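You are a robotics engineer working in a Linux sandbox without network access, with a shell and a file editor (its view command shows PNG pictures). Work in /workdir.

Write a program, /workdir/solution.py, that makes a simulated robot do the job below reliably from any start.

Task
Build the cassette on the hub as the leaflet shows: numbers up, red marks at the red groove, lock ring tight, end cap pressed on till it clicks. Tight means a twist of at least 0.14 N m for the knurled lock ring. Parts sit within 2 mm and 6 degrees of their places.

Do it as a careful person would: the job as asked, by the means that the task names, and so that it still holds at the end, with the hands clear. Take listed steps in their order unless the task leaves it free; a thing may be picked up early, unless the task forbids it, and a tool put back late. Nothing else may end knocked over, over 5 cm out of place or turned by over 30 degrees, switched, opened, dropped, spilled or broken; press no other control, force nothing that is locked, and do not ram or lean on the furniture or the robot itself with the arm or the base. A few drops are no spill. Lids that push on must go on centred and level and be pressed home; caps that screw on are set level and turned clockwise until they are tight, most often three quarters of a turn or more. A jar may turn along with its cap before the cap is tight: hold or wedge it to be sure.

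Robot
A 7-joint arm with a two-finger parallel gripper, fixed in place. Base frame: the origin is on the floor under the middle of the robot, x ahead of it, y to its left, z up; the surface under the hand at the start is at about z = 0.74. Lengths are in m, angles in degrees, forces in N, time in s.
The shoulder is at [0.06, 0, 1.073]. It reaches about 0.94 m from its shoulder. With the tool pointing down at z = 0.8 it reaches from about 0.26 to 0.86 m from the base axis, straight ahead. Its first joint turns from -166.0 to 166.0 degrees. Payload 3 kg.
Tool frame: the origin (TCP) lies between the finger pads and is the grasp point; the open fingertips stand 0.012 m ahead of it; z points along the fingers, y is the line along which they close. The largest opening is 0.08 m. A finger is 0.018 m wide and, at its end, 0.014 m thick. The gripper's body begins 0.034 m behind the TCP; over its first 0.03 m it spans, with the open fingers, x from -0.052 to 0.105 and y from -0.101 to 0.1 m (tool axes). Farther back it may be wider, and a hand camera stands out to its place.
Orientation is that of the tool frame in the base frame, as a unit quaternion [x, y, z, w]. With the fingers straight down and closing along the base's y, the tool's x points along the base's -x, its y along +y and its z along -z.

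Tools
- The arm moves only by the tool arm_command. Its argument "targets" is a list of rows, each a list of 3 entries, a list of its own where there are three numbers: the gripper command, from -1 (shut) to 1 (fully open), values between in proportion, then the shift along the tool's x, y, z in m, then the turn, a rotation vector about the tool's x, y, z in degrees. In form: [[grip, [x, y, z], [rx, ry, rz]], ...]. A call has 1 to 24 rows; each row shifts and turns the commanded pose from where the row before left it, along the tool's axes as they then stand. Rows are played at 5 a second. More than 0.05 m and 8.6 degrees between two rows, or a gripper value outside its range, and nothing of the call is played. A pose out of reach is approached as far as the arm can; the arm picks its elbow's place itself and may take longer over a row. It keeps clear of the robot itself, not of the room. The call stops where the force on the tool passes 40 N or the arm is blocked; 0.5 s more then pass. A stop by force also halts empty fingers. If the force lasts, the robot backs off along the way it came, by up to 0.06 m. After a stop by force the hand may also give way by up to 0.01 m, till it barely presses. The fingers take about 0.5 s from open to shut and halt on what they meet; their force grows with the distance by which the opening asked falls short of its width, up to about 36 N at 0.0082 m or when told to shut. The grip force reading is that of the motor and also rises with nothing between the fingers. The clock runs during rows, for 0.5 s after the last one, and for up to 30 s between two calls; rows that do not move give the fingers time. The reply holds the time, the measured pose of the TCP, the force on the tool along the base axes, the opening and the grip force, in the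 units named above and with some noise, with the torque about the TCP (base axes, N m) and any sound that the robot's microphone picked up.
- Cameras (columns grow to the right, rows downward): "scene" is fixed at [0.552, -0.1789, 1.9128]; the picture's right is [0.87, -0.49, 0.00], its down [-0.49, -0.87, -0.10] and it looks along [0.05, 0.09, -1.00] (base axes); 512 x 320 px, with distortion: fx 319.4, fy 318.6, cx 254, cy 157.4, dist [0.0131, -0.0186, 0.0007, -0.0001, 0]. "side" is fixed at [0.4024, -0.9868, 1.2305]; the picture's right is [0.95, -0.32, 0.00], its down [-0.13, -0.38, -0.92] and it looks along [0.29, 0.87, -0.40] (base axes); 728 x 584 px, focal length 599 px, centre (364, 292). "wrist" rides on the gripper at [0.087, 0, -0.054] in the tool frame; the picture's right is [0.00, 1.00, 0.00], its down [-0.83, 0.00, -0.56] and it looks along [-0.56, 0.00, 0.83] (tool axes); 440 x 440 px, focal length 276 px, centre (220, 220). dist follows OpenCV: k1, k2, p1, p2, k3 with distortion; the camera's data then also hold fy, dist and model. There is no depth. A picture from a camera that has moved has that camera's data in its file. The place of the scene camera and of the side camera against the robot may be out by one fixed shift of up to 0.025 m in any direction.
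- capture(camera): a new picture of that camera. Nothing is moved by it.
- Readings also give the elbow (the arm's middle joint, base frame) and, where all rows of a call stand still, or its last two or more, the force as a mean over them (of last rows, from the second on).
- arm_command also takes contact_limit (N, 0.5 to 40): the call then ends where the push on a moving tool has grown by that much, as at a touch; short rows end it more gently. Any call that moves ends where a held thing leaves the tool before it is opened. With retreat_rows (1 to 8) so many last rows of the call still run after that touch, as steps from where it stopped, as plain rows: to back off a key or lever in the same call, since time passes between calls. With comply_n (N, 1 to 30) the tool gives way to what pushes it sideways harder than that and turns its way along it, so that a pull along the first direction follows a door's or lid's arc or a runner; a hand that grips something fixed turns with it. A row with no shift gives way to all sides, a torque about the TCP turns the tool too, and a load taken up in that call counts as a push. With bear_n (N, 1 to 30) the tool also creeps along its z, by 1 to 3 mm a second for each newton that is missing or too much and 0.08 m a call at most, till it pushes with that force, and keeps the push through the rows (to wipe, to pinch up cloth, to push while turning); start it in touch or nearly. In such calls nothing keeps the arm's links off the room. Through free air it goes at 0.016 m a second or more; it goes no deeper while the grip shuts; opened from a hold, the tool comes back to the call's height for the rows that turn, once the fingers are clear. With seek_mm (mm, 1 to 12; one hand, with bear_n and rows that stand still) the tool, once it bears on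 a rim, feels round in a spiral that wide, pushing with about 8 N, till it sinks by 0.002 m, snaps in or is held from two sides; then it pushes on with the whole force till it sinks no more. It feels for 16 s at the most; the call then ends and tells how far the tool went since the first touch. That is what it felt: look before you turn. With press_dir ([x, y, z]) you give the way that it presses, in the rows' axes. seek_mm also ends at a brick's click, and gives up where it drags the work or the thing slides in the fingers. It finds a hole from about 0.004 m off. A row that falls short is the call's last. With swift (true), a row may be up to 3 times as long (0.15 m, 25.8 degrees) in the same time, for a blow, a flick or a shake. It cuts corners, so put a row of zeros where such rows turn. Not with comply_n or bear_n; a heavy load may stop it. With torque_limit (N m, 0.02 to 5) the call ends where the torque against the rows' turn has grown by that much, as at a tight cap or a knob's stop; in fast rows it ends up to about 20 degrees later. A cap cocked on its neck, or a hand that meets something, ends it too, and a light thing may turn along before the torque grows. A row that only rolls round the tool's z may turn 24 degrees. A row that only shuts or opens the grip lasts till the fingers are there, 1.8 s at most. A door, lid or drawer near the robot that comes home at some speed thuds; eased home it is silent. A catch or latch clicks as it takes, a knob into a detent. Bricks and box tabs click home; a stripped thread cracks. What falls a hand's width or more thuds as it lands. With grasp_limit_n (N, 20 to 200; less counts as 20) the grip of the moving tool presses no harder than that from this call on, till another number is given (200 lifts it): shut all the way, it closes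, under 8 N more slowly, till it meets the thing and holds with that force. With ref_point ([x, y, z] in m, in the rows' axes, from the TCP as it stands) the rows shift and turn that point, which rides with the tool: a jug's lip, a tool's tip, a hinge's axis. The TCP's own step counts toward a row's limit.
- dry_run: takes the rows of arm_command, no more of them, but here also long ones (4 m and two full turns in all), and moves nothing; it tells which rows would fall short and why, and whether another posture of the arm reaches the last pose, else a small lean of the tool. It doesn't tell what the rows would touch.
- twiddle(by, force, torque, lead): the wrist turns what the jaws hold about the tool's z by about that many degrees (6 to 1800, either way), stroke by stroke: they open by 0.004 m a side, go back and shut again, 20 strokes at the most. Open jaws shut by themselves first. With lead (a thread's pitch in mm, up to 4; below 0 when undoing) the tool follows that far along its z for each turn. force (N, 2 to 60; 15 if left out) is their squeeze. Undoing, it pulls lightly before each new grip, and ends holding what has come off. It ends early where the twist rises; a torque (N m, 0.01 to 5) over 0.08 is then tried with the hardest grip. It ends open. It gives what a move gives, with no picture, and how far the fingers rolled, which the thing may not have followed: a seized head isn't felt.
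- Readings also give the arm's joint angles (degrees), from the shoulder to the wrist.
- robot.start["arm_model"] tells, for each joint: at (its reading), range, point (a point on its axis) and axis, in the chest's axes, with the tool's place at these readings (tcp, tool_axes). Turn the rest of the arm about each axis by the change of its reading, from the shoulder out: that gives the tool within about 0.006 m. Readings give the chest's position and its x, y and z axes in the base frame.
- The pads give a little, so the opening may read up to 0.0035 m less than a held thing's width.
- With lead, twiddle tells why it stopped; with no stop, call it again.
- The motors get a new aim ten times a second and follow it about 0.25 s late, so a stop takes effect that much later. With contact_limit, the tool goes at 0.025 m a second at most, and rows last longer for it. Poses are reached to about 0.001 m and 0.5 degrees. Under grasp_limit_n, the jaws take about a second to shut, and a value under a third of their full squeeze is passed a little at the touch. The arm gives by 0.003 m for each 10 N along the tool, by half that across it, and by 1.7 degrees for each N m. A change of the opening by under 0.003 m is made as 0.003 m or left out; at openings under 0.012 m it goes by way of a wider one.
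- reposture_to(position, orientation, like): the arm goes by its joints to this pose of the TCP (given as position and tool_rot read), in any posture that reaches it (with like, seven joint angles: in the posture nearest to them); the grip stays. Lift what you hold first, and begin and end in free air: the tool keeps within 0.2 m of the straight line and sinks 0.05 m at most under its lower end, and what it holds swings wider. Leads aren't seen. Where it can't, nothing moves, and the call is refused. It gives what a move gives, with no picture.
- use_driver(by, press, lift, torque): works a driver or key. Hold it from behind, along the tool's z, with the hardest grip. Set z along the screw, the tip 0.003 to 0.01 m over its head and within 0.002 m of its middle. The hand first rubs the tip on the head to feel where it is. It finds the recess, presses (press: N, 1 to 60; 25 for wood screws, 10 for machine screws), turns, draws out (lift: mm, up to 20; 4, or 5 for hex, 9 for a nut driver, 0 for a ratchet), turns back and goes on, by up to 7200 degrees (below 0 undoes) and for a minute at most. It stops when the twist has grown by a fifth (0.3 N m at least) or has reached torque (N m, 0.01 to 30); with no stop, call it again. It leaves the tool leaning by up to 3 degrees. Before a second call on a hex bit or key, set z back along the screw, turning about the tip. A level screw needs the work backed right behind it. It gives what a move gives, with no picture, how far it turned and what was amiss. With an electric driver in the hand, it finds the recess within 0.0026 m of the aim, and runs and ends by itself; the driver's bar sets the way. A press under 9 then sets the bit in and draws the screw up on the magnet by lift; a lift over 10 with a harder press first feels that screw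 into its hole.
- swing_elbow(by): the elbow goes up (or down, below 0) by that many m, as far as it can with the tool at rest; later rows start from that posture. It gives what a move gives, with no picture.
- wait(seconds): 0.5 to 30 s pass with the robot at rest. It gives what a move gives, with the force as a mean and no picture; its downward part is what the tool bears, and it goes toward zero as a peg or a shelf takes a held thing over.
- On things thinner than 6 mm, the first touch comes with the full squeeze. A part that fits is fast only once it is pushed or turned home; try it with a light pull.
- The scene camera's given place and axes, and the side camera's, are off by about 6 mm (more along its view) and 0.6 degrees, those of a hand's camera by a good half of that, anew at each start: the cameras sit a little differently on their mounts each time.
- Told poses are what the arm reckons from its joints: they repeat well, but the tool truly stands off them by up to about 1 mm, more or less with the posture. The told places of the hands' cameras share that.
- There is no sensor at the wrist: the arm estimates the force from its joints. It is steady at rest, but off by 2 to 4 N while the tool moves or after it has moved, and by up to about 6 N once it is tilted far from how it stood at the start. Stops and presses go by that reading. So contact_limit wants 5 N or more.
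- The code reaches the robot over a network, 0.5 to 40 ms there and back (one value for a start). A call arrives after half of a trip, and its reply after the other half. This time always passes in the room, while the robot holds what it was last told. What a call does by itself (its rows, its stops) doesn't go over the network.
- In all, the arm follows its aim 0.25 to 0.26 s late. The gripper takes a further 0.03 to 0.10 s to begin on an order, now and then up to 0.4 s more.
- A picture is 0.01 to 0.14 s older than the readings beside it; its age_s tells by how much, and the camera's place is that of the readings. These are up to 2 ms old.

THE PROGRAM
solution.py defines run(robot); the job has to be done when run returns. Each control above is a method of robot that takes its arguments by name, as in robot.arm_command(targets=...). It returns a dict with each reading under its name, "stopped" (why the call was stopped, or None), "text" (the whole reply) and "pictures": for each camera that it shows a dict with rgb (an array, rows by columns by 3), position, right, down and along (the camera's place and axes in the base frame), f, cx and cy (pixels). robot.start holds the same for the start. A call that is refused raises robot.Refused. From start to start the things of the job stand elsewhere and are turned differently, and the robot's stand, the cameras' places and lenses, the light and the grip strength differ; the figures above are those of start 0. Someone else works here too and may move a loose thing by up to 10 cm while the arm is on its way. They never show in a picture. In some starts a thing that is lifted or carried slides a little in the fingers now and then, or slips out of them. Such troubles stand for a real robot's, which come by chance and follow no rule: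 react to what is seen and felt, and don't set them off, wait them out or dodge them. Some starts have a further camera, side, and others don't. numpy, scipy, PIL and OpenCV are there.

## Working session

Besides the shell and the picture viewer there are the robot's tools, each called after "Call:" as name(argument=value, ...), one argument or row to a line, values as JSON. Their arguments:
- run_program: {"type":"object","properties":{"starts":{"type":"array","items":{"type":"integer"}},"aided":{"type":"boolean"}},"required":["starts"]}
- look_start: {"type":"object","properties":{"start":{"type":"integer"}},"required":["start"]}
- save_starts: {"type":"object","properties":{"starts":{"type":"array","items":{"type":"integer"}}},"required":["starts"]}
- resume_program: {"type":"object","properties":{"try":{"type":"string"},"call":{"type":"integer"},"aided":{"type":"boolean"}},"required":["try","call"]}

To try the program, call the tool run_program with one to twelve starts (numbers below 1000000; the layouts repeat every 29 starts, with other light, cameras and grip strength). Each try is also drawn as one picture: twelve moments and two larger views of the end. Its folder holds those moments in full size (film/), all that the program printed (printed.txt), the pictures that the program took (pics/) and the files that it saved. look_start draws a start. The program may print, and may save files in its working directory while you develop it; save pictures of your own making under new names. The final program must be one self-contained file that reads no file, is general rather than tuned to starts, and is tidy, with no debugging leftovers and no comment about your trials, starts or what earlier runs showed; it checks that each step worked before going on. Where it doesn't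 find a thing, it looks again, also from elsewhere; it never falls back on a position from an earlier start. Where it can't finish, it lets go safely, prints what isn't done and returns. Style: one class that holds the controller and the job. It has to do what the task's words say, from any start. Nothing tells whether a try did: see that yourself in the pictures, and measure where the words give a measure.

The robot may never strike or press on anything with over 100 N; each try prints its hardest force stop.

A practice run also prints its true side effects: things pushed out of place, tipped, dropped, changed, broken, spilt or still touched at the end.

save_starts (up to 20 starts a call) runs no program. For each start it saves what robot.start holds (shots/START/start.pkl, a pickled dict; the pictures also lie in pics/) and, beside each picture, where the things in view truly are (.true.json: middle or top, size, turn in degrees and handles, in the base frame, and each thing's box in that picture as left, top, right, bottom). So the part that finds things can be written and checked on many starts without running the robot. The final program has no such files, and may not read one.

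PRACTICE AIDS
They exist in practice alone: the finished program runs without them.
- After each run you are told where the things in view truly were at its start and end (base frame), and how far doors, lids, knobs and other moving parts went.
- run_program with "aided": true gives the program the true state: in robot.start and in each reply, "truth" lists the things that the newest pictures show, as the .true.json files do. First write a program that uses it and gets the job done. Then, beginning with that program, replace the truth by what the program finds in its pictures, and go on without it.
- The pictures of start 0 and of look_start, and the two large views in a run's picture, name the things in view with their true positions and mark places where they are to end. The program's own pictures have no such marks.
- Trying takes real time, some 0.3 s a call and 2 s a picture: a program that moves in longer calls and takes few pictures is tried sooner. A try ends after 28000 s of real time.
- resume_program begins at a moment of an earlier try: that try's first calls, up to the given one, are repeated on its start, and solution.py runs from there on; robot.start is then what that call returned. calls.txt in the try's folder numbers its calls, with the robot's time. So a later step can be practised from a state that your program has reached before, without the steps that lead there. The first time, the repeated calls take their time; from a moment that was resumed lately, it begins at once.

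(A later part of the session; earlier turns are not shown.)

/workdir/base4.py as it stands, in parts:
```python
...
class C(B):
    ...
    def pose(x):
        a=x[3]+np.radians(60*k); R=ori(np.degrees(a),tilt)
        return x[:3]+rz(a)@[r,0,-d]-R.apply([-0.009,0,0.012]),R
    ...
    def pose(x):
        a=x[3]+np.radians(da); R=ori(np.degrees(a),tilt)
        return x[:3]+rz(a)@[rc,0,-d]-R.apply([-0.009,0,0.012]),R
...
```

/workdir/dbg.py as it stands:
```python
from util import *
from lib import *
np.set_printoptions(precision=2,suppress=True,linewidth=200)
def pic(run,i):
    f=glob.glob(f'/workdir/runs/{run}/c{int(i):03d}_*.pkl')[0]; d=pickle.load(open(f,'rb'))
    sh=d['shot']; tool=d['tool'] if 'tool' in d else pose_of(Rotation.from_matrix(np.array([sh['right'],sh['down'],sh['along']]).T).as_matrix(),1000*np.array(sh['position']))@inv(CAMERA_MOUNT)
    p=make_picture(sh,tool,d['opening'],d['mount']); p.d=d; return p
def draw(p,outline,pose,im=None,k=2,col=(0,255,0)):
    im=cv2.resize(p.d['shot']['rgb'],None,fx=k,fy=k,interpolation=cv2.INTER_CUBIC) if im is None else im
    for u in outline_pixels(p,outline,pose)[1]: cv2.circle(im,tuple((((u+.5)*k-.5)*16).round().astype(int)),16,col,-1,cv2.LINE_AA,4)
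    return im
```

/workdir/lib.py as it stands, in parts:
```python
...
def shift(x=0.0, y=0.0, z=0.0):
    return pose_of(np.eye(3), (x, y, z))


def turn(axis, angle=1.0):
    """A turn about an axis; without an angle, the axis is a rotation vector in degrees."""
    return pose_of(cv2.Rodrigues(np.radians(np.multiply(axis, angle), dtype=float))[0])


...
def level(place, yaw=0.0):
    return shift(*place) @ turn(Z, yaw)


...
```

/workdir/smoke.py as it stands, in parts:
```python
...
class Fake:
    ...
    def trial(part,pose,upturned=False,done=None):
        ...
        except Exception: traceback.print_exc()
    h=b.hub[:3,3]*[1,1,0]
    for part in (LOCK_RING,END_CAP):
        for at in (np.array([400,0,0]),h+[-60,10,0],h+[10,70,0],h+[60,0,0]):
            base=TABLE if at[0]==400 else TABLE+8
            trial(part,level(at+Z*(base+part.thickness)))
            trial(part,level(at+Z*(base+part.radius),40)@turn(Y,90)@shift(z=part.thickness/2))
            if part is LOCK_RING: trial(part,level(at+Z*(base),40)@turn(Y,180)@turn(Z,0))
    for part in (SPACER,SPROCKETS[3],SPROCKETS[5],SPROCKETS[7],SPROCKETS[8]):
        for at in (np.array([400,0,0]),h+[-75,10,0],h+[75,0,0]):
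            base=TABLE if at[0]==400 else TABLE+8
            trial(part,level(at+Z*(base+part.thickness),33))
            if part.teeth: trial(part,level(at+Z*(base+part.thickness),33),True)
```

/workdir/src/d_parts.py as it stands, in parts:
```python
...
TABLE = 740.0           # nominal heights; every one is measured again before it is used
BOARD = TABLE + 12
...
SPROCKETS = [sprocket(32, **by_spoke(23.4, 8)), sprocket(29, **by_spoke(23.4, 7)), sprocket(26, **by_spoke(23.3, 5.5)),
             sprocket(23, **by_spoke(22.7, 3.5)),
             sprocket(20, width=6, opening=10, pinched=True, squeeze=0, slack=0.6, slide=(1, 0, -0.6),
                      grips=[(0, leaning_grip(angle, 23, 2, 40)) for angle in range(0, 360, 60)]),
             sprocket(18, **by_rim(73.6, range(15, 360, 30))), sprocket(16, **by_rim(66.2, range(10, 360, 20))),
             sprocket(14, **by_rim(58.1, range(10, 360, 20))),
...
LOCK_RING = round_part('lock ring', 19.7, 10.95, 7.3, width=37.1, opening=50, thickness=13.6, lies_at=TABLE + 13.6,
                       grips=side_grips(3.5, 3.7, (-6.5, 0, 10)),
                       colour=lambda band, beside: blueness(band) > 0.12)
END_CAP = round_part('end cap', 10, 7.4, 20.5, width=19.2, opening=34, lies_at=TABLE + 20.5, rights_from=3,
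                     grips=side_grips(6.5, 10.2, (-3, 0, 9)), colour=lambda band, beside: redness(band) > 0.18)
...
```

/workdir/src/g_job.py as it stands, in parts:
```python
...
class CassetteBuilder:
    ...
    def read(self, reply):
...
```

```bash
cd /workdir && cat src/d_parts.py src/f_arm.py
```

```text
# ---------------------------------------------------------------- the parts

TABLE = 740.0           # nominal heights; every one is measured again before it is used
BOARD = TABLE + 12
ON_PEG = TABLE + 26
HUB_RIM = TABLE + 149.5
LOW_CORNER = np.array([-9.0, 0, 12])  # of a fingertip, when the hand leans


def leaning_grip(angle, reach, depth, pitch=30):
    """A tool pose in a part's frame that dips the fingertips' low corners under its top face.

    Held so, a part can be set on the hub with the fingers clear of the stack, and the camera looks down its bore.
    """
    return turn(Z, angle) @ shift(reach, 0, -depth) @ hand(0, pitch) @ shift(*-LOW_CORNER)


def depth_of(grip):
    return -apply(grip, [LOW_CORNER, LOW_CORNER * [-1, 1, 1]])[:, 2].min()


def rim_grips(angles, thickness=1.8):
    """(drawback, tool pose) across a flat part, which lies as near the middle of the pads as each depth allows.

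    The shallow ones are for a part that lies flat on something; upright fingers take it best.
    """
    kinds = [(drawback, pitch, depth) for drawback, pitch in ((0, 30), (0.3, 43)) for depth in (13, 11, 7.2, 6.2)]
    kinds += [(1.2, 2, 6.2), (1.5, 57, 6.2)]
    kinds += [(drawback, pitch, thickness + 0.7) for drawback, pitch in ((0, 2), (0.9, 30), (1.3, 43), (1.8, 57))]
    grips = []
    for drawback, pitch, depth in kinds:
        sin, cos, up = np.sin(np.radians(pitch)), np.cos(np.radians(pitch)), depth - 1
        reach = max(1, min((9 - up * sin) / cos, (up * cos - min(2.3, 0.6 * up)) / sin))
        grips += [(drawback + 18 / (depth + 3), leaning_grip(angle, reach, depth, pitch)) for angle in angles]
    return grips


def spoke_grips(inner, depth):
    """(drawback, tool pose) that pinch a spoke outside this radius: deep, or down to what the part lies on."""
    out = depth * np.sqrt(3)
    kinds = [(0, out, depth, 30), (1.2, out, 2.5, heading((out, 2))), (1.8, 6, 2.5, 30), (2, 6, 2.5, 43)]
    return [(drawback, leaning_grip(angle, inner + out, *rest))
            for drawback, out, *rest in kinds for angle in range(0, 360, 60)]


def side_grips(depth, middle, pad):
    """(drawback, tool pose) with the pads on both sides of a tall round part; the first is upright.

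    Those for a part that has toppled bring this point of the pads to the part's middle.
    """
    kinds = [(0, depth, 0, 8.5 * Z)] + [(1.5, min(depth, 5), pitch, 8.5 * Z) for pitch in (-10, -20, 15, 30, 42)]
    kinds += [(3, middle, pitch, np.array(pad)) for pitch in (-150, -133, -110, -90, -60, -45, 70, 90)]
    return [(drawback, shift(z=-down) @ hand(angle, pitch) @ shift(*-point))
            for drawback, down, pitch, point in kinds for angle in range(0, 360, 15)]


def make_part(name, radius, rim, **traits):
    """A part; the traits that need a word:

    width: what the jaws read when they hold it; opening, squeeze: what is asked of them before and then.
    least: how well a picture has to match it; rights_from: the lean from which it settles upright by itself.
    proud: how far over its seat it may show; slack, slide: how exactly the fingers have to land, and where to go then.
    """
    usual = dict(outline=rim, tube=None, teeth=0, round=False, count=1, thickness=1.8, lies_at=ON_PEG, pinched=False,
                 band=radius - 2, colour=lambda band, beside: True, least=0.45, slack=1.5, slide=None, proud=2.2,
                 rights_from=76)
    part = Record(name=name, radius=radius, rim=rim, **{**usual, **traits})
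    part.squeeze = traits.get('squeeze', max(part.width - (15 if part.teeth else 7), 0))
    part.tall = part.thickness > 5
    return part


def sprocket(teeth, **traits):
    tip = 6.35 / np.sin(np.pi / teeth) + 2.1
    rim = teeth_outline(teeth, tip)
    outline = np.vstack([rim, windows_outline(21.9, tip - 11.8, 3.8)]) if teeth >= 18 else rim
    return make_part(f'{teeth}T sprocket', tip, rim, outline=outline, teeth=teeth, **traits)


def by_spoke(inner, depth):
    return dict(grips=spoke_grips(inner, depth), width=6, opening=13, pinched=True, squeeze=0)


def by_rim(width, angles, thickness=1.8):
    return dict(grips=rim_grips(angles, thickness), width=width, opening=min(width + 12, 80), rights_from=81)


def round_part(name, outer, inner, height, **traits):
    return make_part(name, outer, np.vstack([circle(outer), circle(inner)]), round=True, tube=(outer, inner, height),
                     band=(outer + inner) / 2, least=0.55, **{'thickness': height, **traits})


GUARD = make_part('spoke guard', 70.5, circle(70.5, 0, 60), **{**by_spoke(29.6, 6), 'width': 10.6, 'opening': 19},
                  outline=np.vstack([circle(70.5, 0, 60), windows_outline(28.3, 51.3, 6.2)]))
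SHIM = round_part('gold shim', 21.4, 17.6, 1.8, width=41.8, opening=52, grips=rim_grips(range(0, 360, 20)),
                  colour=lambda band, beside: yellowness(band) > 0.17 and redness(band) < 0.25)
SPACER = round_part('spacer', 21.45, 17.6, 2.25, width=41.2, opening=52, count=7,
                    grips=rim_grips(range(0, 360, 20), 2.25),
                    colour=lambda band, beside: (band.mean() < 0.75 * beside and np.ptp(band) < 0.36 * band.mean()
                                                 and yellowness(band) < 0.17 and blueness(band) < 0.1))
SPROCKETS = [sprocket(32, **by_spoke(23.4, 8)), sprocket(29, **by_spoke(23.4, 7)), sprocket(26, **by_spoke(23.3, 5.5)),
             sprocket(23, **by_spoke(22.7, 3.5)),
             sprocket(20, width=6, opening=10, pinched=True, squeeze=0, slack=0.6, slide=(1, 0, -0.6),
                      grips=[(0, leaning_grip(angle, 23, 2, 40)) for angle in range(0, 360, 60)]),
             sprocket(18, **by_rim(73.6, range(15, 360, 30))), sprocket(16, **by_rim(66.2, range(10, 360, 20))),
             sprocket(14, **by_rim(58.1, range(10, 360, 20))),
             sprocket(12, **by_rim(50.4, range(10, 360, 20), 3), thickness=4.1, lies_at=ON_PEG + 2.3, proud=1.2)]
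LOCK_RING = round_part('lock ring', 19.7, 10.95, 7.3, width=37.1, opening=50, thickness=13.6, lies_at=TABLE + 13.6,
                       grips=side_grips(3.5, 3.7, (-6.5, 0, 10)),
                       colour=lambda band, beside: blueness(band) > 0.12)
END_CAP = round_part('end cap', 10, 7.4, 20.5, width=19.2, opening=34, lies_at=TABLE + 20.5, rights_from=3,
                     grips=side_grips(6.5, 10.2, (-3, 0, 9)), colour=lambda band, beside: redness(band) > 0.18)
HUB = make_part('hub', 16.2, np.vstack([circle(16.15), circle(14.65), circle(9.05)]), round=True, count=8, width=0)


def release_height(part):
    """Where its top face stands over the hub's rim when the splines have taken it."""
    return 1.0 if part.thickness > 4 else -2.2


def leaflet():
    """The parts in their order, each with the height of its top face over the hub's rim."""
    steps, top = [(GUARD, -38.8), (SHIM, -35.8)], -35.8
    stack = [part for each in SPROCKETS[:-2] for part in (each, SPACER)] + SPROCKETS[-2:]
    for part in stack:
        top += part.thickness
        steps.append((part, top))
    return steps + [(LOCK_RING, 9.3), (END_CAP, 23.2)]


# ---------------------------------------------------------------- the arm's reach and the hand's bulk

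def box(xs, ys, zs):
    axes = [np.linspace(low, high, int((high - low) / 14) + 2) for low, high in (xs, ys, zs)]
    return np.stack(np.meshgrid(*axes), -1).reshape(-1, 3)


HAND_BODY = np.vstack([box((-22, 22), (-102, 102), (-65, -34)), box((-32, 32), (-102, 102), (-100, -65)),
                       box((-52, -30), (-25, 25), (-85, -45)), box((30, 80), (-6, 6), (-90, -75)),
                       apply(CAMERA_MOUNT, box((-13, 13), (-13, 13), (-28, -2))),
                       box((-32, 32), (-92, 92), (-135, -100)),
                       *[circle(radius, z)[:, :3] for radius, z in ((48, -100), (48, -125), (55, -150), (75, -185))]])
FOREARM = np.vstack([circle(46, z, 12)[:, :3] - X * back for z in range(-55, 126, 20) for back in (0, 45, 90)])
FINGER = np.vstack([box((-9, 9), (0, 14), (-5, 12)), FINGER_BLOCKS[1]])
HUB_BULK = [(36, -115), (28, -40), (16.4, 0), (9.7, 2.6), (7.5, 15)]  # cylinders: radius, and top over the rim


def fingers(*openings):
    return np.vstack([(FINGER + Y * opening / 2) * [1, side, 1] for opening in openings for side in (1, -1)])


def clearance(points, obstacles):
    """The least gap between points and upright cylinders, which are given as rows of x, y, radius and top."""
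    beside = norm(points[:, None, :2] - obstacles[:, :2], axis=2) - obstacles[:, 2]
    return np.maximum(beside, points[:, 2:] - obstacles[:, 3]).min()


def forward(arm, joints):
    """The tool's pose at these joint angles, with each joint's axis and a point on it."""
    pose, axes, points = np.eye(4), [], []
    for axis, point, change in zip(arm.axes, arm.points, joints - arm.at):
        axes.append(pose[:3, :3] @ axis)
        points.append(apply(pose, point))
        joint = turn(axis, change)
        joint[:3, 3] = point - joint[:3, :3] @ point
        pose = pose @ joint
    return pose @ arm.tool, np.array(axes), np.array(points)


def forearm(arm, joints):
    """Points on the wrist's end of the forearm, which bulges along the sixth joint's axis."""
    _, axes, points = forward(arm, joints)
    return apply(pose_of(np.transpose([axes[4], np.cross(axes[5], axes[4]), axes[5]]), points[4]), FOREARM)


def posture(arm, tool):
    """(strain, joint angles) of the easiest elbow-up posture for a tool pose; the strain is infinite out of reach."""
    azimuth = heading(tool[:3, 3] - arm.points[0])
    roll = azimuth - heading(-tool[:3, 0])
    low, high = arm.range.T
    best = np.inf, None
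    for twist, bend in ((0, 50), (0, -20), (70, 25), (-70, 25)):
        joints = np.array([azimuth, 30, 0, 105, twist, bend, roll - 0.8 * twist])
        for _ in range(30):
            now, axes, points = forward(arm, joints)
            error = np.r_[(tool - now)[:3, 3] / 1000, np.radians(turn_vector(tool @ inv(now)))]
            if norm(error) < 3e-4:
                break
            jacobian = np.vstack([np.cross(axes, (now[:3, 3] - points) / 1000).T, axes.T])
            jacobian[:, 2] = 0
            step = np.degrees(jacobian.T @ np.linalg.solve(jacobian @ jacobian.T + 1e-4 * np.eye(6), error))
            joints = joints + step * min(1, 20 / abs(step).max())
        else:
            continue
        joints = wrap(joints - (low + high) / 2) + (low + high) / 2
        room = np.minimum(joints - low, high - joints)
        room[3] = min(room[3], joints[3] - 25)
        strain = (np.maximum(0, 1 - np.r_[room / 30, abs(joints[5]) / 25]) ** 2).sum() + 0.2 * (joints[4] / 90) ** 2
        if room.min() > 3 and strain < best[0]:
            best = strain, joints
    return best
```

```bash
cd /workdir && time python3 smoke.py 036_start104 2>&1 | tail -70 | cut -c1-220
```

```text
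    sight [-0.  0.  6.] [-0. -0. -0.] hub [0. 0.] q 0.04 e [ 0. -0. -0.] F [0, 0, 0]
    sight [-0.2 -0.  -2.2] [-0. -0. -0.] hub [0. 0.] q -0.07 e [ 0. -0. -0.] F [0, 0, 0]
* 18T sprocket 222.60000000000002
  grip 18T sprocket cost 1.44 depth 13.0 room 29 26.4 yaw 68 pitch 30
    down [-0.   0.  -0.1] F [0, 0, 0]
    op 73.6 0
   carry rows 16 turn 23 dist 423 t 0.3 max strain 0.0 j7 [-26, -26, -26, -28, -30]
    sight [ 0.  -0.  25.8] [-0. -0.  0.] hub [0. 0.] q 0.01 e [ 0.  0. -0.] F [0, 0, 0]
    sight [ 0. -0.  6.] [-0. -0.  0.] hub [0. 0.] q 0.04 e [ 0.  0. -0.] F [0, 0, 0]
    sight [-0.1  0.1 -2.2] [-0. -0.  0.] hub [0. 0.] q -0.07 e [ 0.  0. -0.] F [0, 0, 0]
* spacer 240.20000000000002
  grip spacer cost 1.75 depth 11.0 room 22 12.0 yaw 140 pitch 30
    down [-0. -0.  0.] F [0, 0, 0]
    op 41.2 0
   carry rows 10 turn 20 dist 216 t 0.2 max strain 0.1 j7 [-48, -60, -72]
    sight [-0.   0.  26.3] [0. 0. 0.] hub [0. 0.] q 0.01 e [ 0. -0.  0.] F [0, 0, 0]
    sight [ 0. -0.  6.] [0. 0. 0.] hub [0. 0.] q 0.10 e [ 0. -0.  0.] F [0, 0, 0]
    sight [-0.2 -0.1 -2.2] [0. 0. 0.] hub [0. 0.] q -0.02 e [ 0. -0.  0.] F [0, 0, 0]
* 16T sprocket 256.6
  grip 16T sprocket cost 1.68 depth 11.0 room 20 29.1 yaw -49 pitch 30
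    down [ 0. -0. -0.] F [0, 0, 0]
    op 66.2 0
   carry rows 11 turn 59 dist 202 t 0.3 max strain 0.0 j7 [14, 6, -1, -10]
    sight [-0.  -0.  25.8] [-0.  0. -0.] hub [0. 0.] q 0.01 e [0. 0. 0.] F [0, 0, 0]
    sight [ 0.  -0.1  6. ] [-0.  0. -0.] hub [0. 0.] q 0.09 e [0. 0. 0.] F [0, 0, 0]
    sight [-0.1  0.2 -2.2] [-0.  0. -0.] hub [0. 0.] q -0.02 e [0. 0. 0.] F [0, 0, 0]
* spacer 273.0
  grip spacer cost 2.07 depth 7.2 room 25 22.1 yaw 60 pitch 30
    down [-0. -0. -0.] F [0, 0, 0]
    op 41.2 0
   carry rows 16 turn 30 dist 406 t 0.7 max strain 0.0 j7 [-16, -16, -18, -20, -22]
    sight [-0.  -0.  26.3] [ 0. -0. -0.] hub [0. 0.] q 0.01 e [-0. -0. -0.] F [0, 0, 0]
    sight [ 0. -0.  6.] [ 0. -0. -0.] hub [0. 0.] q 0.04 e [-0. -0. -0.] F [0, 0, 0]
    sight [-0.1  0.2 -2.2] [ 0. -0. -0.] hub [0. 0.] q 0.07 e [-0. -0. -0.] F [0, 0, 0]
* 14T sprocket 289.0
  grip 14T sprocket cost 2.11 depth 7.2 room 22 9.9 yaw 58 pitch 30
    down [0. 0. 0.] F [0, 0, 0]
    op 58.1 0
   carry rows 14 turn 8 dist 326 t 0.3 max strain 0.0 j7 [-21, -24, -28, -33]
    sight [ 0.   0.  25.8] [-0.  0. -0.] hub [0. 0.] q 0.00 e [0. 0. 0.] F [0, 0, 0]
    sight [ 0. -0.  6.] [-0.  0. -0.] hub [0. 0.] q 0.04 e [0. 0. 0.] F [0, 0, 0]
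    sight [-0.1  0.1 -2.2] [-0.  0. -0.] hub [0. 0.] q 0.08 e [0. 0. 0.] F [0, 0, 0]
* 12T sprocket 304.40000000000003
  grip 12T sprocket cost 2.26 depth 6.2 room 26 32.1 yaw -54 pitch 30
    down [ 0. -0. -0.] F [0, 0, 0]
    op 50.4 0
   carry rows 12 turn 24 dist 301 t 0.4 max strain 0.0 j7 [15, 14, 15, 16]
    sight [-0.  -0.  28.1] [ 0.  0. -0.] hub [0. 0.] q 0.00 e [0. 0. 0.] F [0, 0, 0]
    sight [-0.  -0.   8.3] [ 0.  0. -0.] hub [0. 0.] q 0.04 e [0. 0. 0.] F [0, 0, 0]
    sight [0.1 0.2 1.1] [ 0.  0. -0.] hub [0. 0.] q 0.04 e [0. 0. 0.] F [0, 0, 0]
* lock ring 319.20000000000005
  grip lock ring cost 0.44 depth 7.0 room 27 48.7 yaw 30 pitch -0
    down [0. 0. 0.] F [0, 0, 0]
    op 37.1 0
   carry rows 10 turn 10 dist 219 t 0.2 max strain 0.1 j7 [-40, -42, -44]
    axis [0. 0.]
    ring at [-0.   0.  13.6] [0, 0, 0]
    STOP torque asked [600.3 -49.8 907.4] [0, 0, 0]
    tw [-0.   0.  12.6] None
    STOP torque asked [600.3 -49.8 906.4] [0, 0, 0]
    tw [-0.   0.  11.6] None
* end cap 335.0
  grip end cap cost 0.31 depth 10.0 room 30 34.0 yaw -60 pitch -0
    down [ 0. -0.  0.] F [0, 0, 0]
    op 19.2 0
   carry rows 16 turn 100 dist 220 t 0.3 max strain 0.1 j7 [58, 38, 18, 0, -19, -38]
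    axis [0. 0.]
    cap [-0.  -0.   9.2] 9.2 [0, 0, 0] False
The cassette is built: lock ring tight, end cap clicked on.
286 1778
real	0m57.760s
user	0m57.415s
sys	0m0.812s
```

```bash
cd /workdir && python3 - <<'E'
s=open('smoke.py').read()
i=s.index("    h=b.hub[:3,3]*[1,1,0]")
s=s[:i]+'''    h=b.hub[:3,3]*[1,1,0]
    mode=sys.argv[2]
    peg={s.part.name:s.pose[:3,3] for s in sl}
    _b=b.begin
    if 'u' in mode:
        for part in SPROCKETS[5:]:
            def begin(p,part=part): _b(p); b.home=peg[part.name]
            b.begin=begin
            trial(part,level(peg[part.name],33),True)
            trial(part,level(h+[-75,10,BOARD+part.thickness],33),True)
            trial(part,level([400,0,TABLE+part.thickness],33),True)
        b.begin=_b
    if 'v' in mode:
        for part in SPROCKETS[:5]:
            trial(part,level(peg[part.name],33),True)
            trial(part,level([400,0,TABLE+part.thickness],33),True)
    if 'n' in mode:
        for part in (LOCK_RING,END_CAP):
            for at in ([348,38,0],[330,-60,0],[380,0,0]):
                trial(part,level(np.array(at)+Z*(TABLE+part.thickness)))
    if 'x' in mode:
      for part in (LOCK_RING,END_CAP):
        for at in (np.array([400,0,0]),h+[-60,10,0],h+[10,70,0],h+[60,0,0]):
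            base=TABLE if at[0]==400 else BOARD
            trial(part,level(at+Z*(base+part.thickness)))
            trial(part,level(at+Z*(base+part.radius),40)@turn(Y,90)@shift(z=part.thickness/2))
            if part is LOCK_RING: trial(part,level(at+Z*(base),40)@turn(Y,180)@turn(Z,0))
'''
open('smoke.py','w').write(s)
E
(python3 smoke.py 036_start104 un > tmp/s1.txt 2>&1 &) ; python3 smoke.py 036_start104 vx > tmp/s2.txt 2>&1; grep -v 'down\|op \|carry rows\|stock' tmp/s1.txt | cut -c1-200; echo; grep -v 'down\|op \|carry rows\|stock' tmp/s2.txt | cut -c1-200
```

```text
== 18T sprocket [643. 354. 766.] lean 0 True
  grip 18T sprocket cost 31.69 depth 6.2 room 12 16.8 yaw 108 pitch 57
    spot [428.  43. 740.] room 82.0
    FLIP [428.  43. 783.] yaw 60 pitch 57 -42 -123 cost 2.1
   -> False 5.6s
== 18T sprocket [525. -40. 754.] lean 0 True
  NOGRIP 18T sprocket 0
    DRAG [525. -40. 754.] [-44.   8.   0.] 40 cost 1.8
      tool [530.  -4. 772.] yaw 150 pitch 50 60 -0.7
      dragged [-44.3   7.8   0.1] -11.3 [0, 0, 0]
   -> False 9.0s
== 18T sprocket [400.   0. 742.] lean 0 True
  grip 18T sprocket cost 3.99 depth 2.5 room 33 54.7 yaw -42 pitch 2
   -> False 2.5s
== 16T sprocket [ 609. -212.  765.] lean 0 True
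  grip 16T sprocket cost 32.33 depth 11.0 room 15 27.9 yaw -57 pitch 43
    spot [ 418. -107.  740.] room 86.0
    FLIP [ 418. -107.  800.] yaw -255 pitch 43 -56 -137 cost 2.6
   -> False 5.9s
== 16T sprocket [525. -40. 754.] lean 0 True
  NOGRIP 16T sprocket 0
    DRAG [525. -40. 754.] [-44.   8.   0.] 40 cost 1.8
      tool [530.  -4. 772.] yaw 150 pitch 50 60 -0.7
      dragged [-44.3   7.8   0.1] -11.3 [0, 0, 0]
   -> False 9.3s
== 16T sprocket [400.   0. 742.] lean 0 True
  grip 16T sprocket cost 3.99 depth 2.5 room 31 58.6 yaw 43 pitch 2
   -> False 3.3s
== 14T sprocket [591. 254. 766.] lean 0 True
  grip 14T sprocket cost 32.77 depth 7.2 room 17 10.2 yaw -77 pitch 43
    spot [428.  43. 740.] room 82.0
    FLIP [428.  43. 800.] yaw 60 pitch 43 -56 -137 cost 3.3
   -> False 5.4s
== 14T sprocket [525. -40. 754.] lean 0 True
  NOGRIP 14T sprocket 0
    DRAG [525. -40. 754.] [-44.   8.   0.] 40 cost 1.8
      tool [530.  -4. 772.] yaw 150 pitch 50 60 -0.7
      dragged [-44.3   7.8   0.1] -11.3 [0, 0, 0]
   -> False 6.6s
== 14T sprocket [400.   0. 742.] lean 0 True
  grip 14T sprocket cost 3.99 depth 2.5 room 31 62.2 yaw 43 pitch 2
   -> False 2.3s
== 12T sprocket [ 607. -326.  768.] lean 0 True
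  grip 12T sprocket cost 32.09 depth 6.2 room 10 22.8 yaw 23 pitch 57
    spot [ 408. -127.  740.] room 86.0
    FLIP [ 408. -127.  775.] yaw 90 pitch 57 -42 -123 cost 1.7
   -> False 3.9s
== 12T sprocket [525. -40. 756.] lean 0 True
  NOGRIP 12T sprocket 0
    DRAG [525. -40. 756.] [-44.   8.   0.] 40 cost 1.8
      tool [530.  -4. 774.] yaw 150 pitch 50 60 -0.7
      dragged [-44.3   7.8   0.1] -11.3 [0, 0, 0]
   -> False 6.4s
== 12T sprocket [400.   0. 744.] lean 0 True
  grip 12T sprocket cost 3.41 depth 3.7 room 32 65.6 yaw 43 pitch 2
   -> False 2.1s
== lock ring [348.  38. 754.] lean 0 False
  grip lock ring cost 5.88 depth 11.0 room 30 127.0 yaw -0 pitch 30
    spot [418.  33. 740.] room 76.0
   -> False 5.1s
== lock ring [330. -60. 754.] lean 0 False
  grip lock ring cost 6.00 depth 11.0 room 30 125.5 yaw -45 pitch 30
    spot [398. -97. 740.] room 72.0
   -> False 4.6s
== lock ring [380.   0. 754.] lean 0 False
  grip lock ring cost 0.94 depth 7.0 room 41 106.8 yaw 165 pitch -0
   -> True 2.1s
== end cap [348.  38. 760.] lean 0 False
  grip end cap cost 5.89 depth 12.5 room 36 128.2 yaw -0 pitch 30
    spot [408.  43. 740.] room 62.0
   -> False 5.5s
== end cap [330. -60. 760.] lean 0 False
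  grip end cap cost 6.08 depth 12.5 room 36 139.7 yaw -60 pitch 30
    spot [398. -97. 740.] room 72.0
   -> False 4.5s
== end cap [380.   0. 760.] lean 0 False
  grip end cap cost 0.96 depth 10.0 room 42 118.6 yaw 165 pitch -0
   -> True 1.9s

== 32T sprocket [ 741. -265.  765.] lean 0 True
  grip 32T sprocket cost 32.75 depth 2.5 room 16 38.2 yaw -147 pitch 43
    spot [ 418. -107.  740.] room 86.0
    FLIP [ 418. -107.  832.] yaw -255 pitch 43 -61 -137 cost 3.2
   -> False 3.7s
== 32T sprocket [400.   0. 742.] lean 0 True
  grip 32T sprocket cost 33.17 depth 2.5 room 12 73.8 yaw 93 pitch 43
    spot [ 418. -107.  740.] room 86.0
    FLIP [ 418. -107.  832.] yaw -255 pitch 43 -61 -137 cost 1.9
   -> False 3.1s
== 29T sprocket [774. 142. 765.] lean 0 True
  grip 29T sprocket cost 32.47 depth 2.5 room 28 68.7 yaw -87 pitch 43
    spot [ 418. -107.  740.] room 86.0
    FLIP [ 418. -107.  826.] yaw -255 pitch 43 -61 -137 cost 3.1
   -> False 4.2s
== 29T sprocket [400.   0. 742.] lean 0 True
  grip 29T sprocket cost 33.17 depth 2.5 room 12 73.8 yaw 93 pitch 43
    spot [ 418. -107.  740.] room 86.0
    FLIP [ 418. -107.  826.] yaw -255 pitch 43 -61 -137 cost 1.9
   -> False 3.5s
== 26T sprocket [ 746. -420.  766.] lean 0 True
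  grip 26T sprocket cost 32.55 depth 2.5 room 21 63.9 yaw 93 pitch 43
    spot [ 408. -127.  740.] room 86.0
    FLIP [ 408. -127.  820.] yaw 90 pitch 43 -61 -137 cost 1.3
   -> False 4.0s
== 26T sprocket [400.   0. 742.] lean 0 True
  grip 26T sprocket cost 33.17 depth 2.5 room 12 73.8 yaw 93 pitch 43
    spot [ 418. -107.  740.] room 86.0
    FLIP [ 418. -107.  820.] yaw -255 pitch 43 -61 -137 cost 1.9
   -> False 3.3s
== 23T sprocket [629. 144. 765.] lean 0 True
  grip 23T sprocket cost 32.86 depth 2.5 room 13 51.5 yaw -27 pitch 43
    spot [ 418. -107.  740.] room 86.0
    FLIP [ 418. -107.  814.] yaw -255 pitch 43 -61 -137 cost 2.7
   -> False 5.2s
== 23T sprocket [400.   0. 742.] lean 0 True
  grip 23T sprocket cost 33.17 depth 2.5 room 12 73.5 yaw 93 pitch 43
    spot [ 418. -107.  740.] room 86.0
    FLIP [ 418. -107.  814.] yaw -255 pitch 43 -61 -137 cost 1.9
   -> False 4.9s
== 20T sprocket [ 615. -437.  766.] lean 0 True
  grip 20T sprocket cost 31.08 depth 2.0 room 24 32.6 yaw -147 pitch 40
    spot [ 388. -257.  740.] room 84.0
    FLIP [ 388. -257.  816.] yaw 60 pitch 40 -64 -140 cost 2.5
   -> False 5.8s
== 20T sprocket [400.   0. 742.] lean 0 True
  grip 20T sprocket cost 31.57 depth 2.0 room 15 72.0 yaw 93 pitch 40
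    spot [ 418. -107.  740.] room 86.0
    FLIP [ 418. -107.  816.] yaw -255 pitch 40 -64 -140 cost 1.9
   -> False 4.7s
== lock ring [400.   0. 754.] lean 0 False
  grip lock ring cost 0.83 depth 7.0 room 25 72.7 yaw 150 pitch -0
   -> True 2.9s
== lock ring [405.   4. 760.] lean 90 False
  grip lock ring cost 7.01 depth 6.7 room 19 57.7 yaw -145 pitch 70
    spot [ 418. -107.  740.] room 86.0
    FLIP [ 418. -107.  768.] yaw -75 pitch -20 48 70 cost 3.6
   -> False 6.2s
== lock ring [400.   0. 740.] lean 180 False
  grip lock ring cost 13.82 depth 13.7 room 8 43.0 yaw 55 pitch -133
    spot [ 418. -107.  740.] room 86.0
    FLIP [ 418. -107.  802.] yaw -255 pitch 47 -57 -133 cost 2.1
   -> False 6.4s
== lock ring [540. -40. 766.] lean 0 False
  NOGRIP lock ring 0
    DRAG [540. -40. 766.] [-44.   8.   0.] 0 cost inf
   -> False 6.5s
== lock ring [546. -35. 772.] lean 90 False
  NOGRIP lock ring 0
    DRAG [546. -35. 772.] [-42.  15.   0.] 0 cost inf
   -> False 5.6s
== lock ring [540. -40. 752.] lean 180 False
  NOGRIP lock ring 0
    DRAG [540. -40. 752.] [-39.  22.   0.] 0 cost inf
   -> False 5.7s
== lock ring [610.  20. 766.] lean 0 False
  NOGRIP lock ring 0
    DRAG [610.  20. 766.] [ 8. 44.  0.] 23 cost 1.8
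      tool [648.  26. 784.] yaw 60 pitch 50 60 2.5
      dragged [ 7.8 44.3 -0. ] -14.5 [0, 0, 0]
   -> False 7.6s
== lock ring [616.  25. 772.] lean 90 False
  NOGRIP lock ring 0
    DRAG [616.  25. 772.] [15. 42.  0.] 35 cost 1.6
      tool [571.  52. 790.] yaw 75 pitch 43 60 2.5
      dragged [15.4 42.3 -0. ] -14.5 [0, 0, 0]
   -> False 7.4s
== lock ring [610.  20. 752.] lean 180 False
  NOGRIP lock ring 0
    DRAG [610.  20. 752.] [ 0. 45.  0.] 1 cost 2.3
      tool [576.  43. 771.] yaw 90 pitch 43 60 2.5
      dragged [ 0. 45.  0.] -14.5 [0, 0, 0]
   -> False 6.0s
== lock ring [660. -50. 766.] lean 0 False
  NOGRIP lock ring 0
    DRAG [660. -50. 766.] [45.  0.  0.] 0 cost inf
   -> False 6.9s
== lock ring [666. -45. 772.] lean 90 False
  NOGRIP lock ring 0
    DRAG [666. -45. 772.] [45.  0.  0.] 0 cost inf
   -> False 6.7s
== lock ring [660. -50. 752.] lean 180 False
  NOGRIP lock ring 0
    DRAG [660. -50. 752.] [45.  0.  0.] 0 cost inf
   -> False 5.9s
== end cap [400.   0. 760.] lean 0 False
  grip end cap cost 0.84 depth 10.0 room 25 97.1 yaw 150 pitch -0
   -> True 2.2s
== end cap [408.   7. 750.] lean 90 False
  grip end cap cost 9.10 depth 22.1 room 7 77.3 yaw 40 pitch -60
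    spot [ 418. -107.  740.] room 86.0
    FLIP [ 418. -107.  802.] yaw 45 pitch 30 -57 -60 cost 1.9
   -> False 4.8s
== end cap [540. -40. 772.] lean 0 False
  NOGRIP end cap 0
    DRAG [540. -40. 772.] [-44.   8.   0.] 0 cost inf
   -> False 3.9s
== end cap [548. -33. 762.] lean 90 False
  NOGRIP end cap 0
    DRAG [548. -33. 762.] [-42.  15.   0.] 0 cost inf
   -> False 4.7s
== end cap [610.  20. 772.] lean 0 False
  NOGRIP end cap 0
    DRAG [610.  20. 772.] [ 8. 44.  0.] 0 cost inf
   -> False 4.8s
== end cap [618.  27. 762.] lean 90 False
  NOGRIP end cap 0
    DRAG [618.  27. 762.] [34. 29.  0.] 8 cost 1.9
      tool [650.  31. 780.] yaw 75 pitch 50 60 2.5
      dragged [34.5 28.9  0. ] -14.5 [0, 0, 0]
   -> False 4.4s
== end cap [660. -50. 772.] lean 0 False
  NOGRIP end cap 0
    DRAG [660. -50. 772.] [45.  0.  0.] 0 cost inf
   -> False 4.0s
== end cap [668. -43. 762.] lean 90 False
  NOGRIP end cap 0
    DRAG [668. -43. 762.] [44.  8.  0.] 0 cost inf
   -> False 4.0s
```

```bash
cd /workdir && cat inj.sh mk.py ev.py lg.sh; cat src/z_dbg.py; grep -n "def is_toppled" -A22 src/e_find.py
```

```text
#!/bin/sh
# usage: inj.sh seed 'rate lambda' 'when list'
cd /workdir && python3 mk.py && printf '\nSEED = %s\nRATE = lambda part: %s\nWHEN = %s\n' "$1" "$2" "$3" >> solution.py && cat src/inject.txt >> solution.py && python3 -c "compile(open('solution.py').read(),'s','exec')"
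import sys,glob,re
final=len(sys.argv)>1 and sys.argv[1]=='final'
s=''.join(open(f).read() for f in sorted(glob.glob('/workdir/src/[a-y]_*.py')))
if final:
    s=''.join(l for l in s.splitlines(True) if not l.rstrip().endswith('#D')).replace('Refused as e:','Refused:')
else: 
    open('/workdir/lib.py','w').write(s); s+=open('/workdir/src/z_dbg.py').read()
open('/workdir/solution.py','w').write(s); compile(s,'s','exec'); print(len(s.splitlines()),'lines')
import re,sys,glob
# one line per part that had trouble
for f in sorted(sum([glob.glob(f'runs/{a}*/log.txt') for a in sys.argv[1].split(',')],[])):
    last=int(sys.argv[2]) if len(sys.argv)>2 else 99
    blocks=re.split(r'^\* ',open(f).read(),flags=re.M); out=[]
    for b in blocks:
        L=b.splitlines(); ev=[]; trouble=False
        for l in L[1:]:
            c=re.findall(r'\[c(\d+)\]',l); c='c%d '%int(c[-1]) if c else ''; t=re.sub(r'\s*\[c\d+\]','',l).strip(); t=re.sub(r'\s+',' ',t).replace('[ ','[').replace('. ',' ').replace('.]',']')
            if t.startswith('INJECT'): ev.append('INJ'+re.search(r'\[.*?\]',t)[0]); trouble=True
            elif t.startswith('LOST') and not (ev and ev[-1].startswith('INJ')): ev.append('LOST'+re.search(r'\[.*?\]',t)[0]); trouble=True
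            elif t.startswith('INSPECT') and trouble: e=c+'I'+t.split('->')[1].replace('lean ','l').replace('sc ','').replace(' True','').replace(' False','!'); ev.append(e)
            elif re.match('NOGRIP|NOTON|PUSH|PUTBACK|BLOCKED|not at|mark d|take f|no post|REFUSED|STAND|FLIP|DRAG',t): ev.append(c+t[:22].replace(' sprocket','')); trouble=True
            elif t.startswith('grip') and trouble: m=re.search(r'depth (\S+).*pitch (\d+)',t); ev.append('d%sp%s'%(m[1],m[2]) if m else 'g')
            elif t.startswith('STOP') and not re.search('changed by as much|left the tool|twist at',t): ev.append(t[:60]); trouble=True
            elif t.startswith('Stopped'): ev.append('== '+t.split('.')[0][:45]); trouble=True
        dd=[]
        for e in ev:
            if not any(re.sub(r'[-\d.]','',e)==re.sub(r'[-\d.]','',x) for x in dd[-4:-2]) or len(dd)<7 or e.startswith('=='): dd.append(e)
        if trouble: out.append(f'{f[5:-8]} {L[0][:16].split()[0]}: '+' | '.join(dd[:14]+[x for x in dd[14:] if x.startswith('==')]))
    print('\n'.join(out[-last:]))
#!/bin/sh
# lg.sh run from to : log lines between two picture numbers
awk -v a=$2 -v b=$3 '{s=$0; while(match(s,/\[c[0-9]+\]/)){n=substr(s,RSTART+2,3)+0; s=substr(s,RSTART+RLENGTH)} if(n>=a&&n<=b)print}' /workdir/runs/$1/log.txt | sed 's/  */ /g; s/\[ /[/g; s/\. / /g; s/\.\]/]/g' | cut -c1-${4:-170}


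import pickle as _pk, sys as _sys, builtins as _b
_log = open('log.txt', 'w')
def print(*a, **k):
    _b.print(*a, **k, file=_log); _log.flush()
    if str(a[0]).startswith(('Stopped', 'The cassette')): _b.print(*a)
np.set_printoptions(suppress=True, linewidth=200)
_n = [0]
def _shoot(self):
    rep = self.robot.capture(camera='wrist')
    f = _sys._getframe(1)
    while f.f_code.co_name in ('look', 'look_at'): f = f.f_back
    name = 'c%03d_%02d_%s' % (_n[0], self.done, f.f_code.co_name); _n[0] += 1
    _pk.dump(dict(shot=rep['pictures']['wrist'], opening=self.opening, tool=self.tool, mount=self.mount, hub=self.hub, truth=rep.get('truth'), joints=self.reply['joint angles']), open(name + '.pkl', 'wb'))
    print('      [%s]' % name[:4], end='')
    return rep['pictures']['wrist'], self.tool, self.opening
CassetteBuilder.shoot = _shoot
171:def is_toppled(seen):
172-    return seen.upturned or seen.part.tall and lean(seen.pose) > 45
173-
174-
175-def pitch_to_right(seen, held):
176-    """The hand's pitch at which a part that has this pose in the tool stands the right way up."""
177-    return pitch_for(held[:3, 2] * (-1 if seen.upturned else 1))
178-
179-
180-def sort_out(sightings, apart=22):
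181-    """Gives each place to the part that matches it best, the best first."""
182-    kept = []
183-    for seen in sorted(sightings, key=lambda seen: -seen.score - 0.3 * (not seen.part.round)):
184-        if all(norm(seen.pose[:2, 3] - other.pose[:2, 3]) > apart for other in kept):
185-            kept.append(seen)
186-    return kept
187-
188-
189-def hub_in(picture, hub, part=None, reach=1.8):
190-    """The hub as this picture places it: the arm's own errors differ a little from posture to posture."""
191-    hub = best_pose(picture, hub_outline(picture, hub, part), around(hub, reach, 0.3))
192-    return fit([(picture, hub_outline(picture, hub, part))], hub, (2, 2, 0.05, 0.01, 0.01, 0.01), (1.5, 1, 1))
193-
```

```bash
cd /workdir && cat src/e_find.py
```

```text
# ---------------------------------------------------------------- finding things

def calibrate(pictures):
    """The camera's true mount, from where the fingers show in pictures with different openings."""
    views = [(Record(**{**vars(p), 'camera': CAMERA_MOUNT, 'free': np.pad(p.free[6:-6, 6:-6] | 1, 6)}),
              fingers_outline(p.opening)) for p in pictures]
    tries = CAMERA_MOUNT @ np.concatenate([around(shift(z=z), 10, 0.8) for z in range(-20, 21, 2)]) @ inv(CAMERA_MOUNT)
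    scores = np.mean([agreements(picture, outline, tries) for picture, outline in views], 0)
    fingers = fit(views, tries[scores.argmax()], (5, 5, 5, 0.1, 0.1, 0.1))
    return inv(fingers) @ CAMERA_MOUNT, np.mean([agreement(*view, fingers) for view in views])


def edges_of(part, pose, picture):
    """The outline that a part shows in a picture."""
    if part.tube is None:
        return part.outline
    eye = apply(inv(pose), picture.camera[:3, 3])
    edges = tube_outline(*part.tube, eye)
    if part is LOCK_RING and eye[2] < -part.thickness:
        thread = [circle(radius, -part.thickness) for radius in (14.6, part.tube[1])]
        return np.vstack([edges[norm(edges[:, :2], axis=1) > 15], *thread])
    return edges


def refine(pictures, part, pose, play, windows=(3, 2, 1.5)):
    return fit([(picture, edges_of(part, pose, picture)) for picture in pictures], pose, play, windows)


def match(pictures, part, pose):
    return np.mean([agreement(picture, edges_of(part, pose, picture), pose) for picture in pictures])


def candidates(picture, part, plane, reach, count, finest=0.8):
    """(score, pose) where the part's rim matches best on a pose's xy plane, within reach of its origin."""
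    scale = max(0.8, finest, (picture.camera - plane)[2, 3] / picture.focal * 0.8)
    steps = np.arange(-reach - part.radius, reach + part.radius, scale)
    grid = np.dstack(np.broadcast_arrays(steps[None], steps[:, None], 0))
    pixels = project(picture, apply(plane, grid))
    grain = grain_of(sample(picture.tones, pixels)) * in_sight(picture, pixels)[..., None]
    half = int(part.radius / scale) + 2
    yaws = np.arange(8) * 45 / part.teeth if part.teeth else [0]
    scores = []
    for yaw in yaws:
        rim = turned(part.rim, [yaw])
        column, row = (rim[:, :2] / scale + half).round().astype(int).T
        kernel = np.zeros((2 * half + 1, 2 * half + 1, 2), np.float32)
        np.add.at(kernel, (row, column), np.stack([rim[:, 4] ** 2 - rim[:, 3] ** 2, -2 * rim[:, 3] * rim[:, 4]], 1))
        scores.append(sum(cv2.filter2D(grain[..., i], -1, kernel[..., i], borderType=cv2.BORDER_CONSTANT)
                          for i in (0, 1)) / len(rim))
    best = np.max(scores, 0) * (norm(grid, axis=2) < reach)
    peaks = np.argwhere((best == cv2.dilate(best, np.ones((11, 11)))) & (best > 0.12))
    peaks = sorted(map(tuple, peaks), key=lambda peak: -best[peak])[:count]
    return [(best[peak], plane @ level(grid[peak], yaws[np.argmax([score[peak] for score in scores])]))
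            for peak in peaks]


def mark_redness(picture, pose):
    """How red the place of a sprocket's mark shows."""
    return redness(tones_at(picture, pose, [[r, y, 0] for r in (19.3, 20.3) for y in (-0.5, 0.5)])).mean()


def shows_mark(picture, part, pose):
    return max(mark_redness(picture, pose @ turn(Z, 360 * tooth / part.teeth)) for tooth in range(part.teeth)) > 0.22


def turn_to_mark(picture, part, pose):
    """Among the turns that map the rim onto itself, the one that also fits the spokes and the red mark."""
    angles = np.arange(part.teeth) * 360 / part.teeth if part.teeth else np.arange(0, 60, 1.5)
    poses = np.array([pose @ turn(Z, angle) for angle in angles])
    scores = agreement(picture, part.outline, poses)
    if part.teeth:
        scores += 3 * np.array([mark_redness(picture, each) for each in poses])
    return poses[scores.argmax()]


def has_colour(picture, part, pose, shown=slice(None)):
    if part is HUB:
        return np.mean(blueness(tones_at(picture, pose, circle(42, TABLE + 8 - HUB_RIM)[:, :3])) > 0.04) > 0.45
    band, inside, outside = (np.median(tones_at(picture, pose, circle(radius)[shown, :3]), 0)
                             for radius in (part.band, part.band - 7, part.radius + 4))
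    return part.colour(band, max(inside.mean(), outside.mean(), 0.78 * picture.white))


def is_match(score, part, pose):
    """Whether a score is good enough; less will do down on the table, where the hub casts its shadow."""
    return score > part.least - 0.08 * (pose[2, 3] < BOARD + 5 or lean(pose) > 30 and pose[2, 3] < ON_PEG)


def find(picture, part, plane, reach):
    """Every sighting of the part lying on a pose's xy plane, within reach of its origin; the best first."""
    found = []
    for _, pose in candidates(picture, part, plane, reach, part.count * 2 + 4):
        pose = fit([(picture, part.rim)], pose, (3, 3, 1, 0.01, 0.01, 3), (2, 1.5))
        if not part.round:
            pose = turn_to_mark(picture, part, pose)
        pose = refine([picture], part, pose, (2, 2, 1, 0.01, 0.01, 2), (1.5,))
        score = match([picture], part, pose)
        if is_match(score, part, pose) and has_colour(picture, part, pose):
            found.append(Record(part=part, pose=pose, score=score, picture=picture, upturned=False))
    return sorted(found, key=lambda seen: -seen.score)


def tilted(part, place, steepest):
    """Planes through a place at the tilts that a fallen part may have; closer together for a large part."""
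    step = min(9, 430 / part.radius)
    return [shift(*place) @ turn((i, j, 0), step) for i in range(-11, 12) for j in range(-11, 12)
            if np.hypot(i, j) * step < steepest]


def hunches(picture, part, planes, reach, count):
    """Rough poses that a fallen part may have on or near the planes, the likeliest first."""
    poses, pixels = [], []
    found = [each for plane in planes for each in candidates(picture, part, plane, reach, count)]
    for score, pose in sorted(found, key=lambda each: -each[0]):
        pixel = project(picture, pose[:3, 3])
        if score > (0.36 if part.round else 0.3) and all(norm(pixel - other) > 7 for other in pixels):
            poses.append(fit([(picture, part.rim)], pose, (3, 3, 5, 8, 8, 3)))
            pixels.append(pixel)
    return poses[:count]


def patches(picture, part, z):
    """The middle pixels of patches with the colour of the lock ring or end cap and about its size at this height."""
    coloured = part.colour(picture.tones, None) & (picture.free > 0)
    stats = cv2.connectedComponentsWithStats(coloured.astype(np.uint8))[2][1:]
    size = stats[:, 4] / (2 * part.radius * picture.focal / (picture.camera[2, 3] - z)) ** 2
    return [stats[i, :2] + (stats[i, 2:4] - 1) / 2 for i in np.argsort(abs(np.log(size / 0.7))) if 0.15 < size[i] < 3]


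def tumbled(pictures, part, place):
    """Poses of the lock ring or end cap, pointing every way from where the pictures place its colour."""
    across, eyes = [], [picture.camera[:3, 3] for picture in pictures]
    for picture, eye in zip(pictures, eyes):
        rays = [on_plane(picture, pixel, place[2]) - eye for pixel in patches(picture, part, place[2])]
        if not rays:
            return []
        ray = min(rays, key=lambda ray: norm(eye + ray - place))
        across.append(np.eye(3) - np.outer(ray, ray) / (ray @ ray))
    middle = np.linalg.solve(sum(across) + 1e-6 * np.eye(3), sum(each @ eye for each, eye in zip(across, eyes)))
    return [level(middle, yaw) @ turn(Y, tilt) @ shift(z=part.thickness / 2)
            for tilt in range(0, 181 if part is LOCK_RING else 91, 18)
            for yaw in np.arange(0, 360, 20 / (np.sin(np.radians(tilt)) + 0.01))]


def settle(pictures, part, place, spread=0):
    """The part's pose at any tilt, near a place or up to spread over or under it, from close pictures."""
    def merit(pose):
        """Upside down, the lock ring shows the edges of an upright one too, so that case is given the edge."""
        coloured = any(has_colour(picture, part, pose) for picture in pictures)
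        return match(pictures, part, pose) * coloured + 0.08 * (lean(pose) > 120)

    play, windows = (3, 3, 4, 8, 8, 3), (5, 4, 3, 2, 1.5)
    poses = [level(place)] + [refine(pictures, part, refine(pictures, part, pose, play, (7, 6, 5)), play, windows)
                              for pose in (tumbled(pictures, part, place) if part.tall else [])]
    for lifts, steepest in (((-7, 7), 41), (np.arange(-spread - 8, spread + 9, 8), 66)):
        for picture in pictures:
            ray = (place - picture.camera[:3, 3]) / (place - picture.camera[:3, 3])[2] if not spread else Z
            found = [each for z in lifts for plane in tilted(part, place + ray * z, steepest)
                     for each in candidates(picture, part, plane, 14, 1, part.radius / 42)]
            for _, pose in sorted(found, key=lambda each: -each[0])[:4]:
                pose = fit([(picture, part.rim)], pose, play, (4, 3, 2))
                pose = refine([picture], part, pose if part.round else turn_to_mark(picture, part, pose), play)
                poses.append(refine(pictures, part, pose, play, windows))
        if max(map(merit, poses)) > part.least + 0.08:
            break
    return max(poses, key=merit)


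def is_toppled(seen):
    return seen.upturned or seen.part.tall and lean(seen.pose) > 45


def pitch_to_right(seen, held):
    """The hand's pitch at which a part that has this pose in the tool stands the right way up."""
    return pitch_for(held[:3, 2] * (-1 if seen.upturned else 1))


def sort_out(sightings, apart=22):
    """Gives each place to the part that matches it best, the best first."""
    kept = []
    for seen in sorted(sightings, key=lambda seen: -seen.score - 0.3 * (not seen.part.round)):
        if all(norm(seen.pose[:2, 3] - other.pose[:2, 3]) > apart for other in kept):
            kept.append(seen)
    return kept


def hub_in(picture, hub, part=None, reach=1.8):
    """The hub as this picture places it: the arm's own errors differ a little from posture to posture."""
    hub = best_pose(picture, hub_outline(picture, hub, part), around(hub, reach, 0.3))
    return fit([(picture, hub_outline(picture, hub, part))], hub, (2, 2, 0.05, 0.01, 0.01, 0.01), (1.5, 1, 1))


def shows_seated(picture, part, hub, top):
    """Whether the part shows level and centred on the hub, at the height of its seat."""
    seat = (hub_in(picture, hub) if top < 0 else hub) @ shift(z=top)
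    eye, outline = apply(inv(seat), picture.camera[:3, 3]), edges_of(part, seat, picture)
    shown = slice(None)
    if top < 0 and part.round:
        shown = past_body(circle(part.band), eye, -top)
        if shown.sum() < 16 or part is SPACER and mark_redness(picture, seat @ shift(z=-part.thickness)) > 0.28:
            return False
        outline = outline[past_body(outline, eye, -top) & (norm(outline[:, :2], axis=1) > part.band)]
    tries = [around(seat @ turn(Z, angle), 1.2, 0.3) for angle in (range(0, 60, 2) if part is GUARD else [0])]
    pose = fit([(picture, outline)], best_pose(picture, outline, tries), (1.5, 1.5, 1 if part.round else 4, 0.5, 0.5, 2))
    off, score = (inv(seat) @ pose)[:3, 3], agreement(picture, outline, pose)
    print('    seat', off.round(1), turn_vector(inv(seat) @ pose).round(1), 'sc %.2f' % score, has_colour(picture, part, pose, shown))  #D
    centred = norm(off[:2]) < (1.6 if top < 1 else 2.6) and -3.5 < off[2] < part.proud
    return score > (0.42 if part.round else 0.31) and centred and has_colour(picture, part, pose, shown)


def groove_angle(picture, hub):
    """The heading of the red groove on the side of the splined body that faces the camera, and how red it is."""
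    angles = heading(picture.camera[:3, 3] - hub[:3, 3]) + np.arange(-70, 70.1, 0.5)
    wall = np.array([circle(16.3, z, angles=angles)[:, :3] for z in np.arange(-30, -4)]) + hub[:3, 3]
    red = np.median(redness(sample(picture.tones, project(picture, wall))), 0)
    groove = (red > (red.max() + np.median(red)) / 2) & (abs(angles - angles[red.argmax()]) < 30)
    return angles[groove].mean(), red.max() - np.median(red)


def hue_of(tones):
    return tones / (tones.mean(-1, keepdims=True) + 1e-3)


def bare(picture, points, table_hue):
    """Which of the points show as bare table."""
    pixels = project(picture, points)
    return (norm(hue_of(sample(picture.tones, pixels)) - table_hue, axis=-1) < 0.11) & in_sight(picture, pixels)
```

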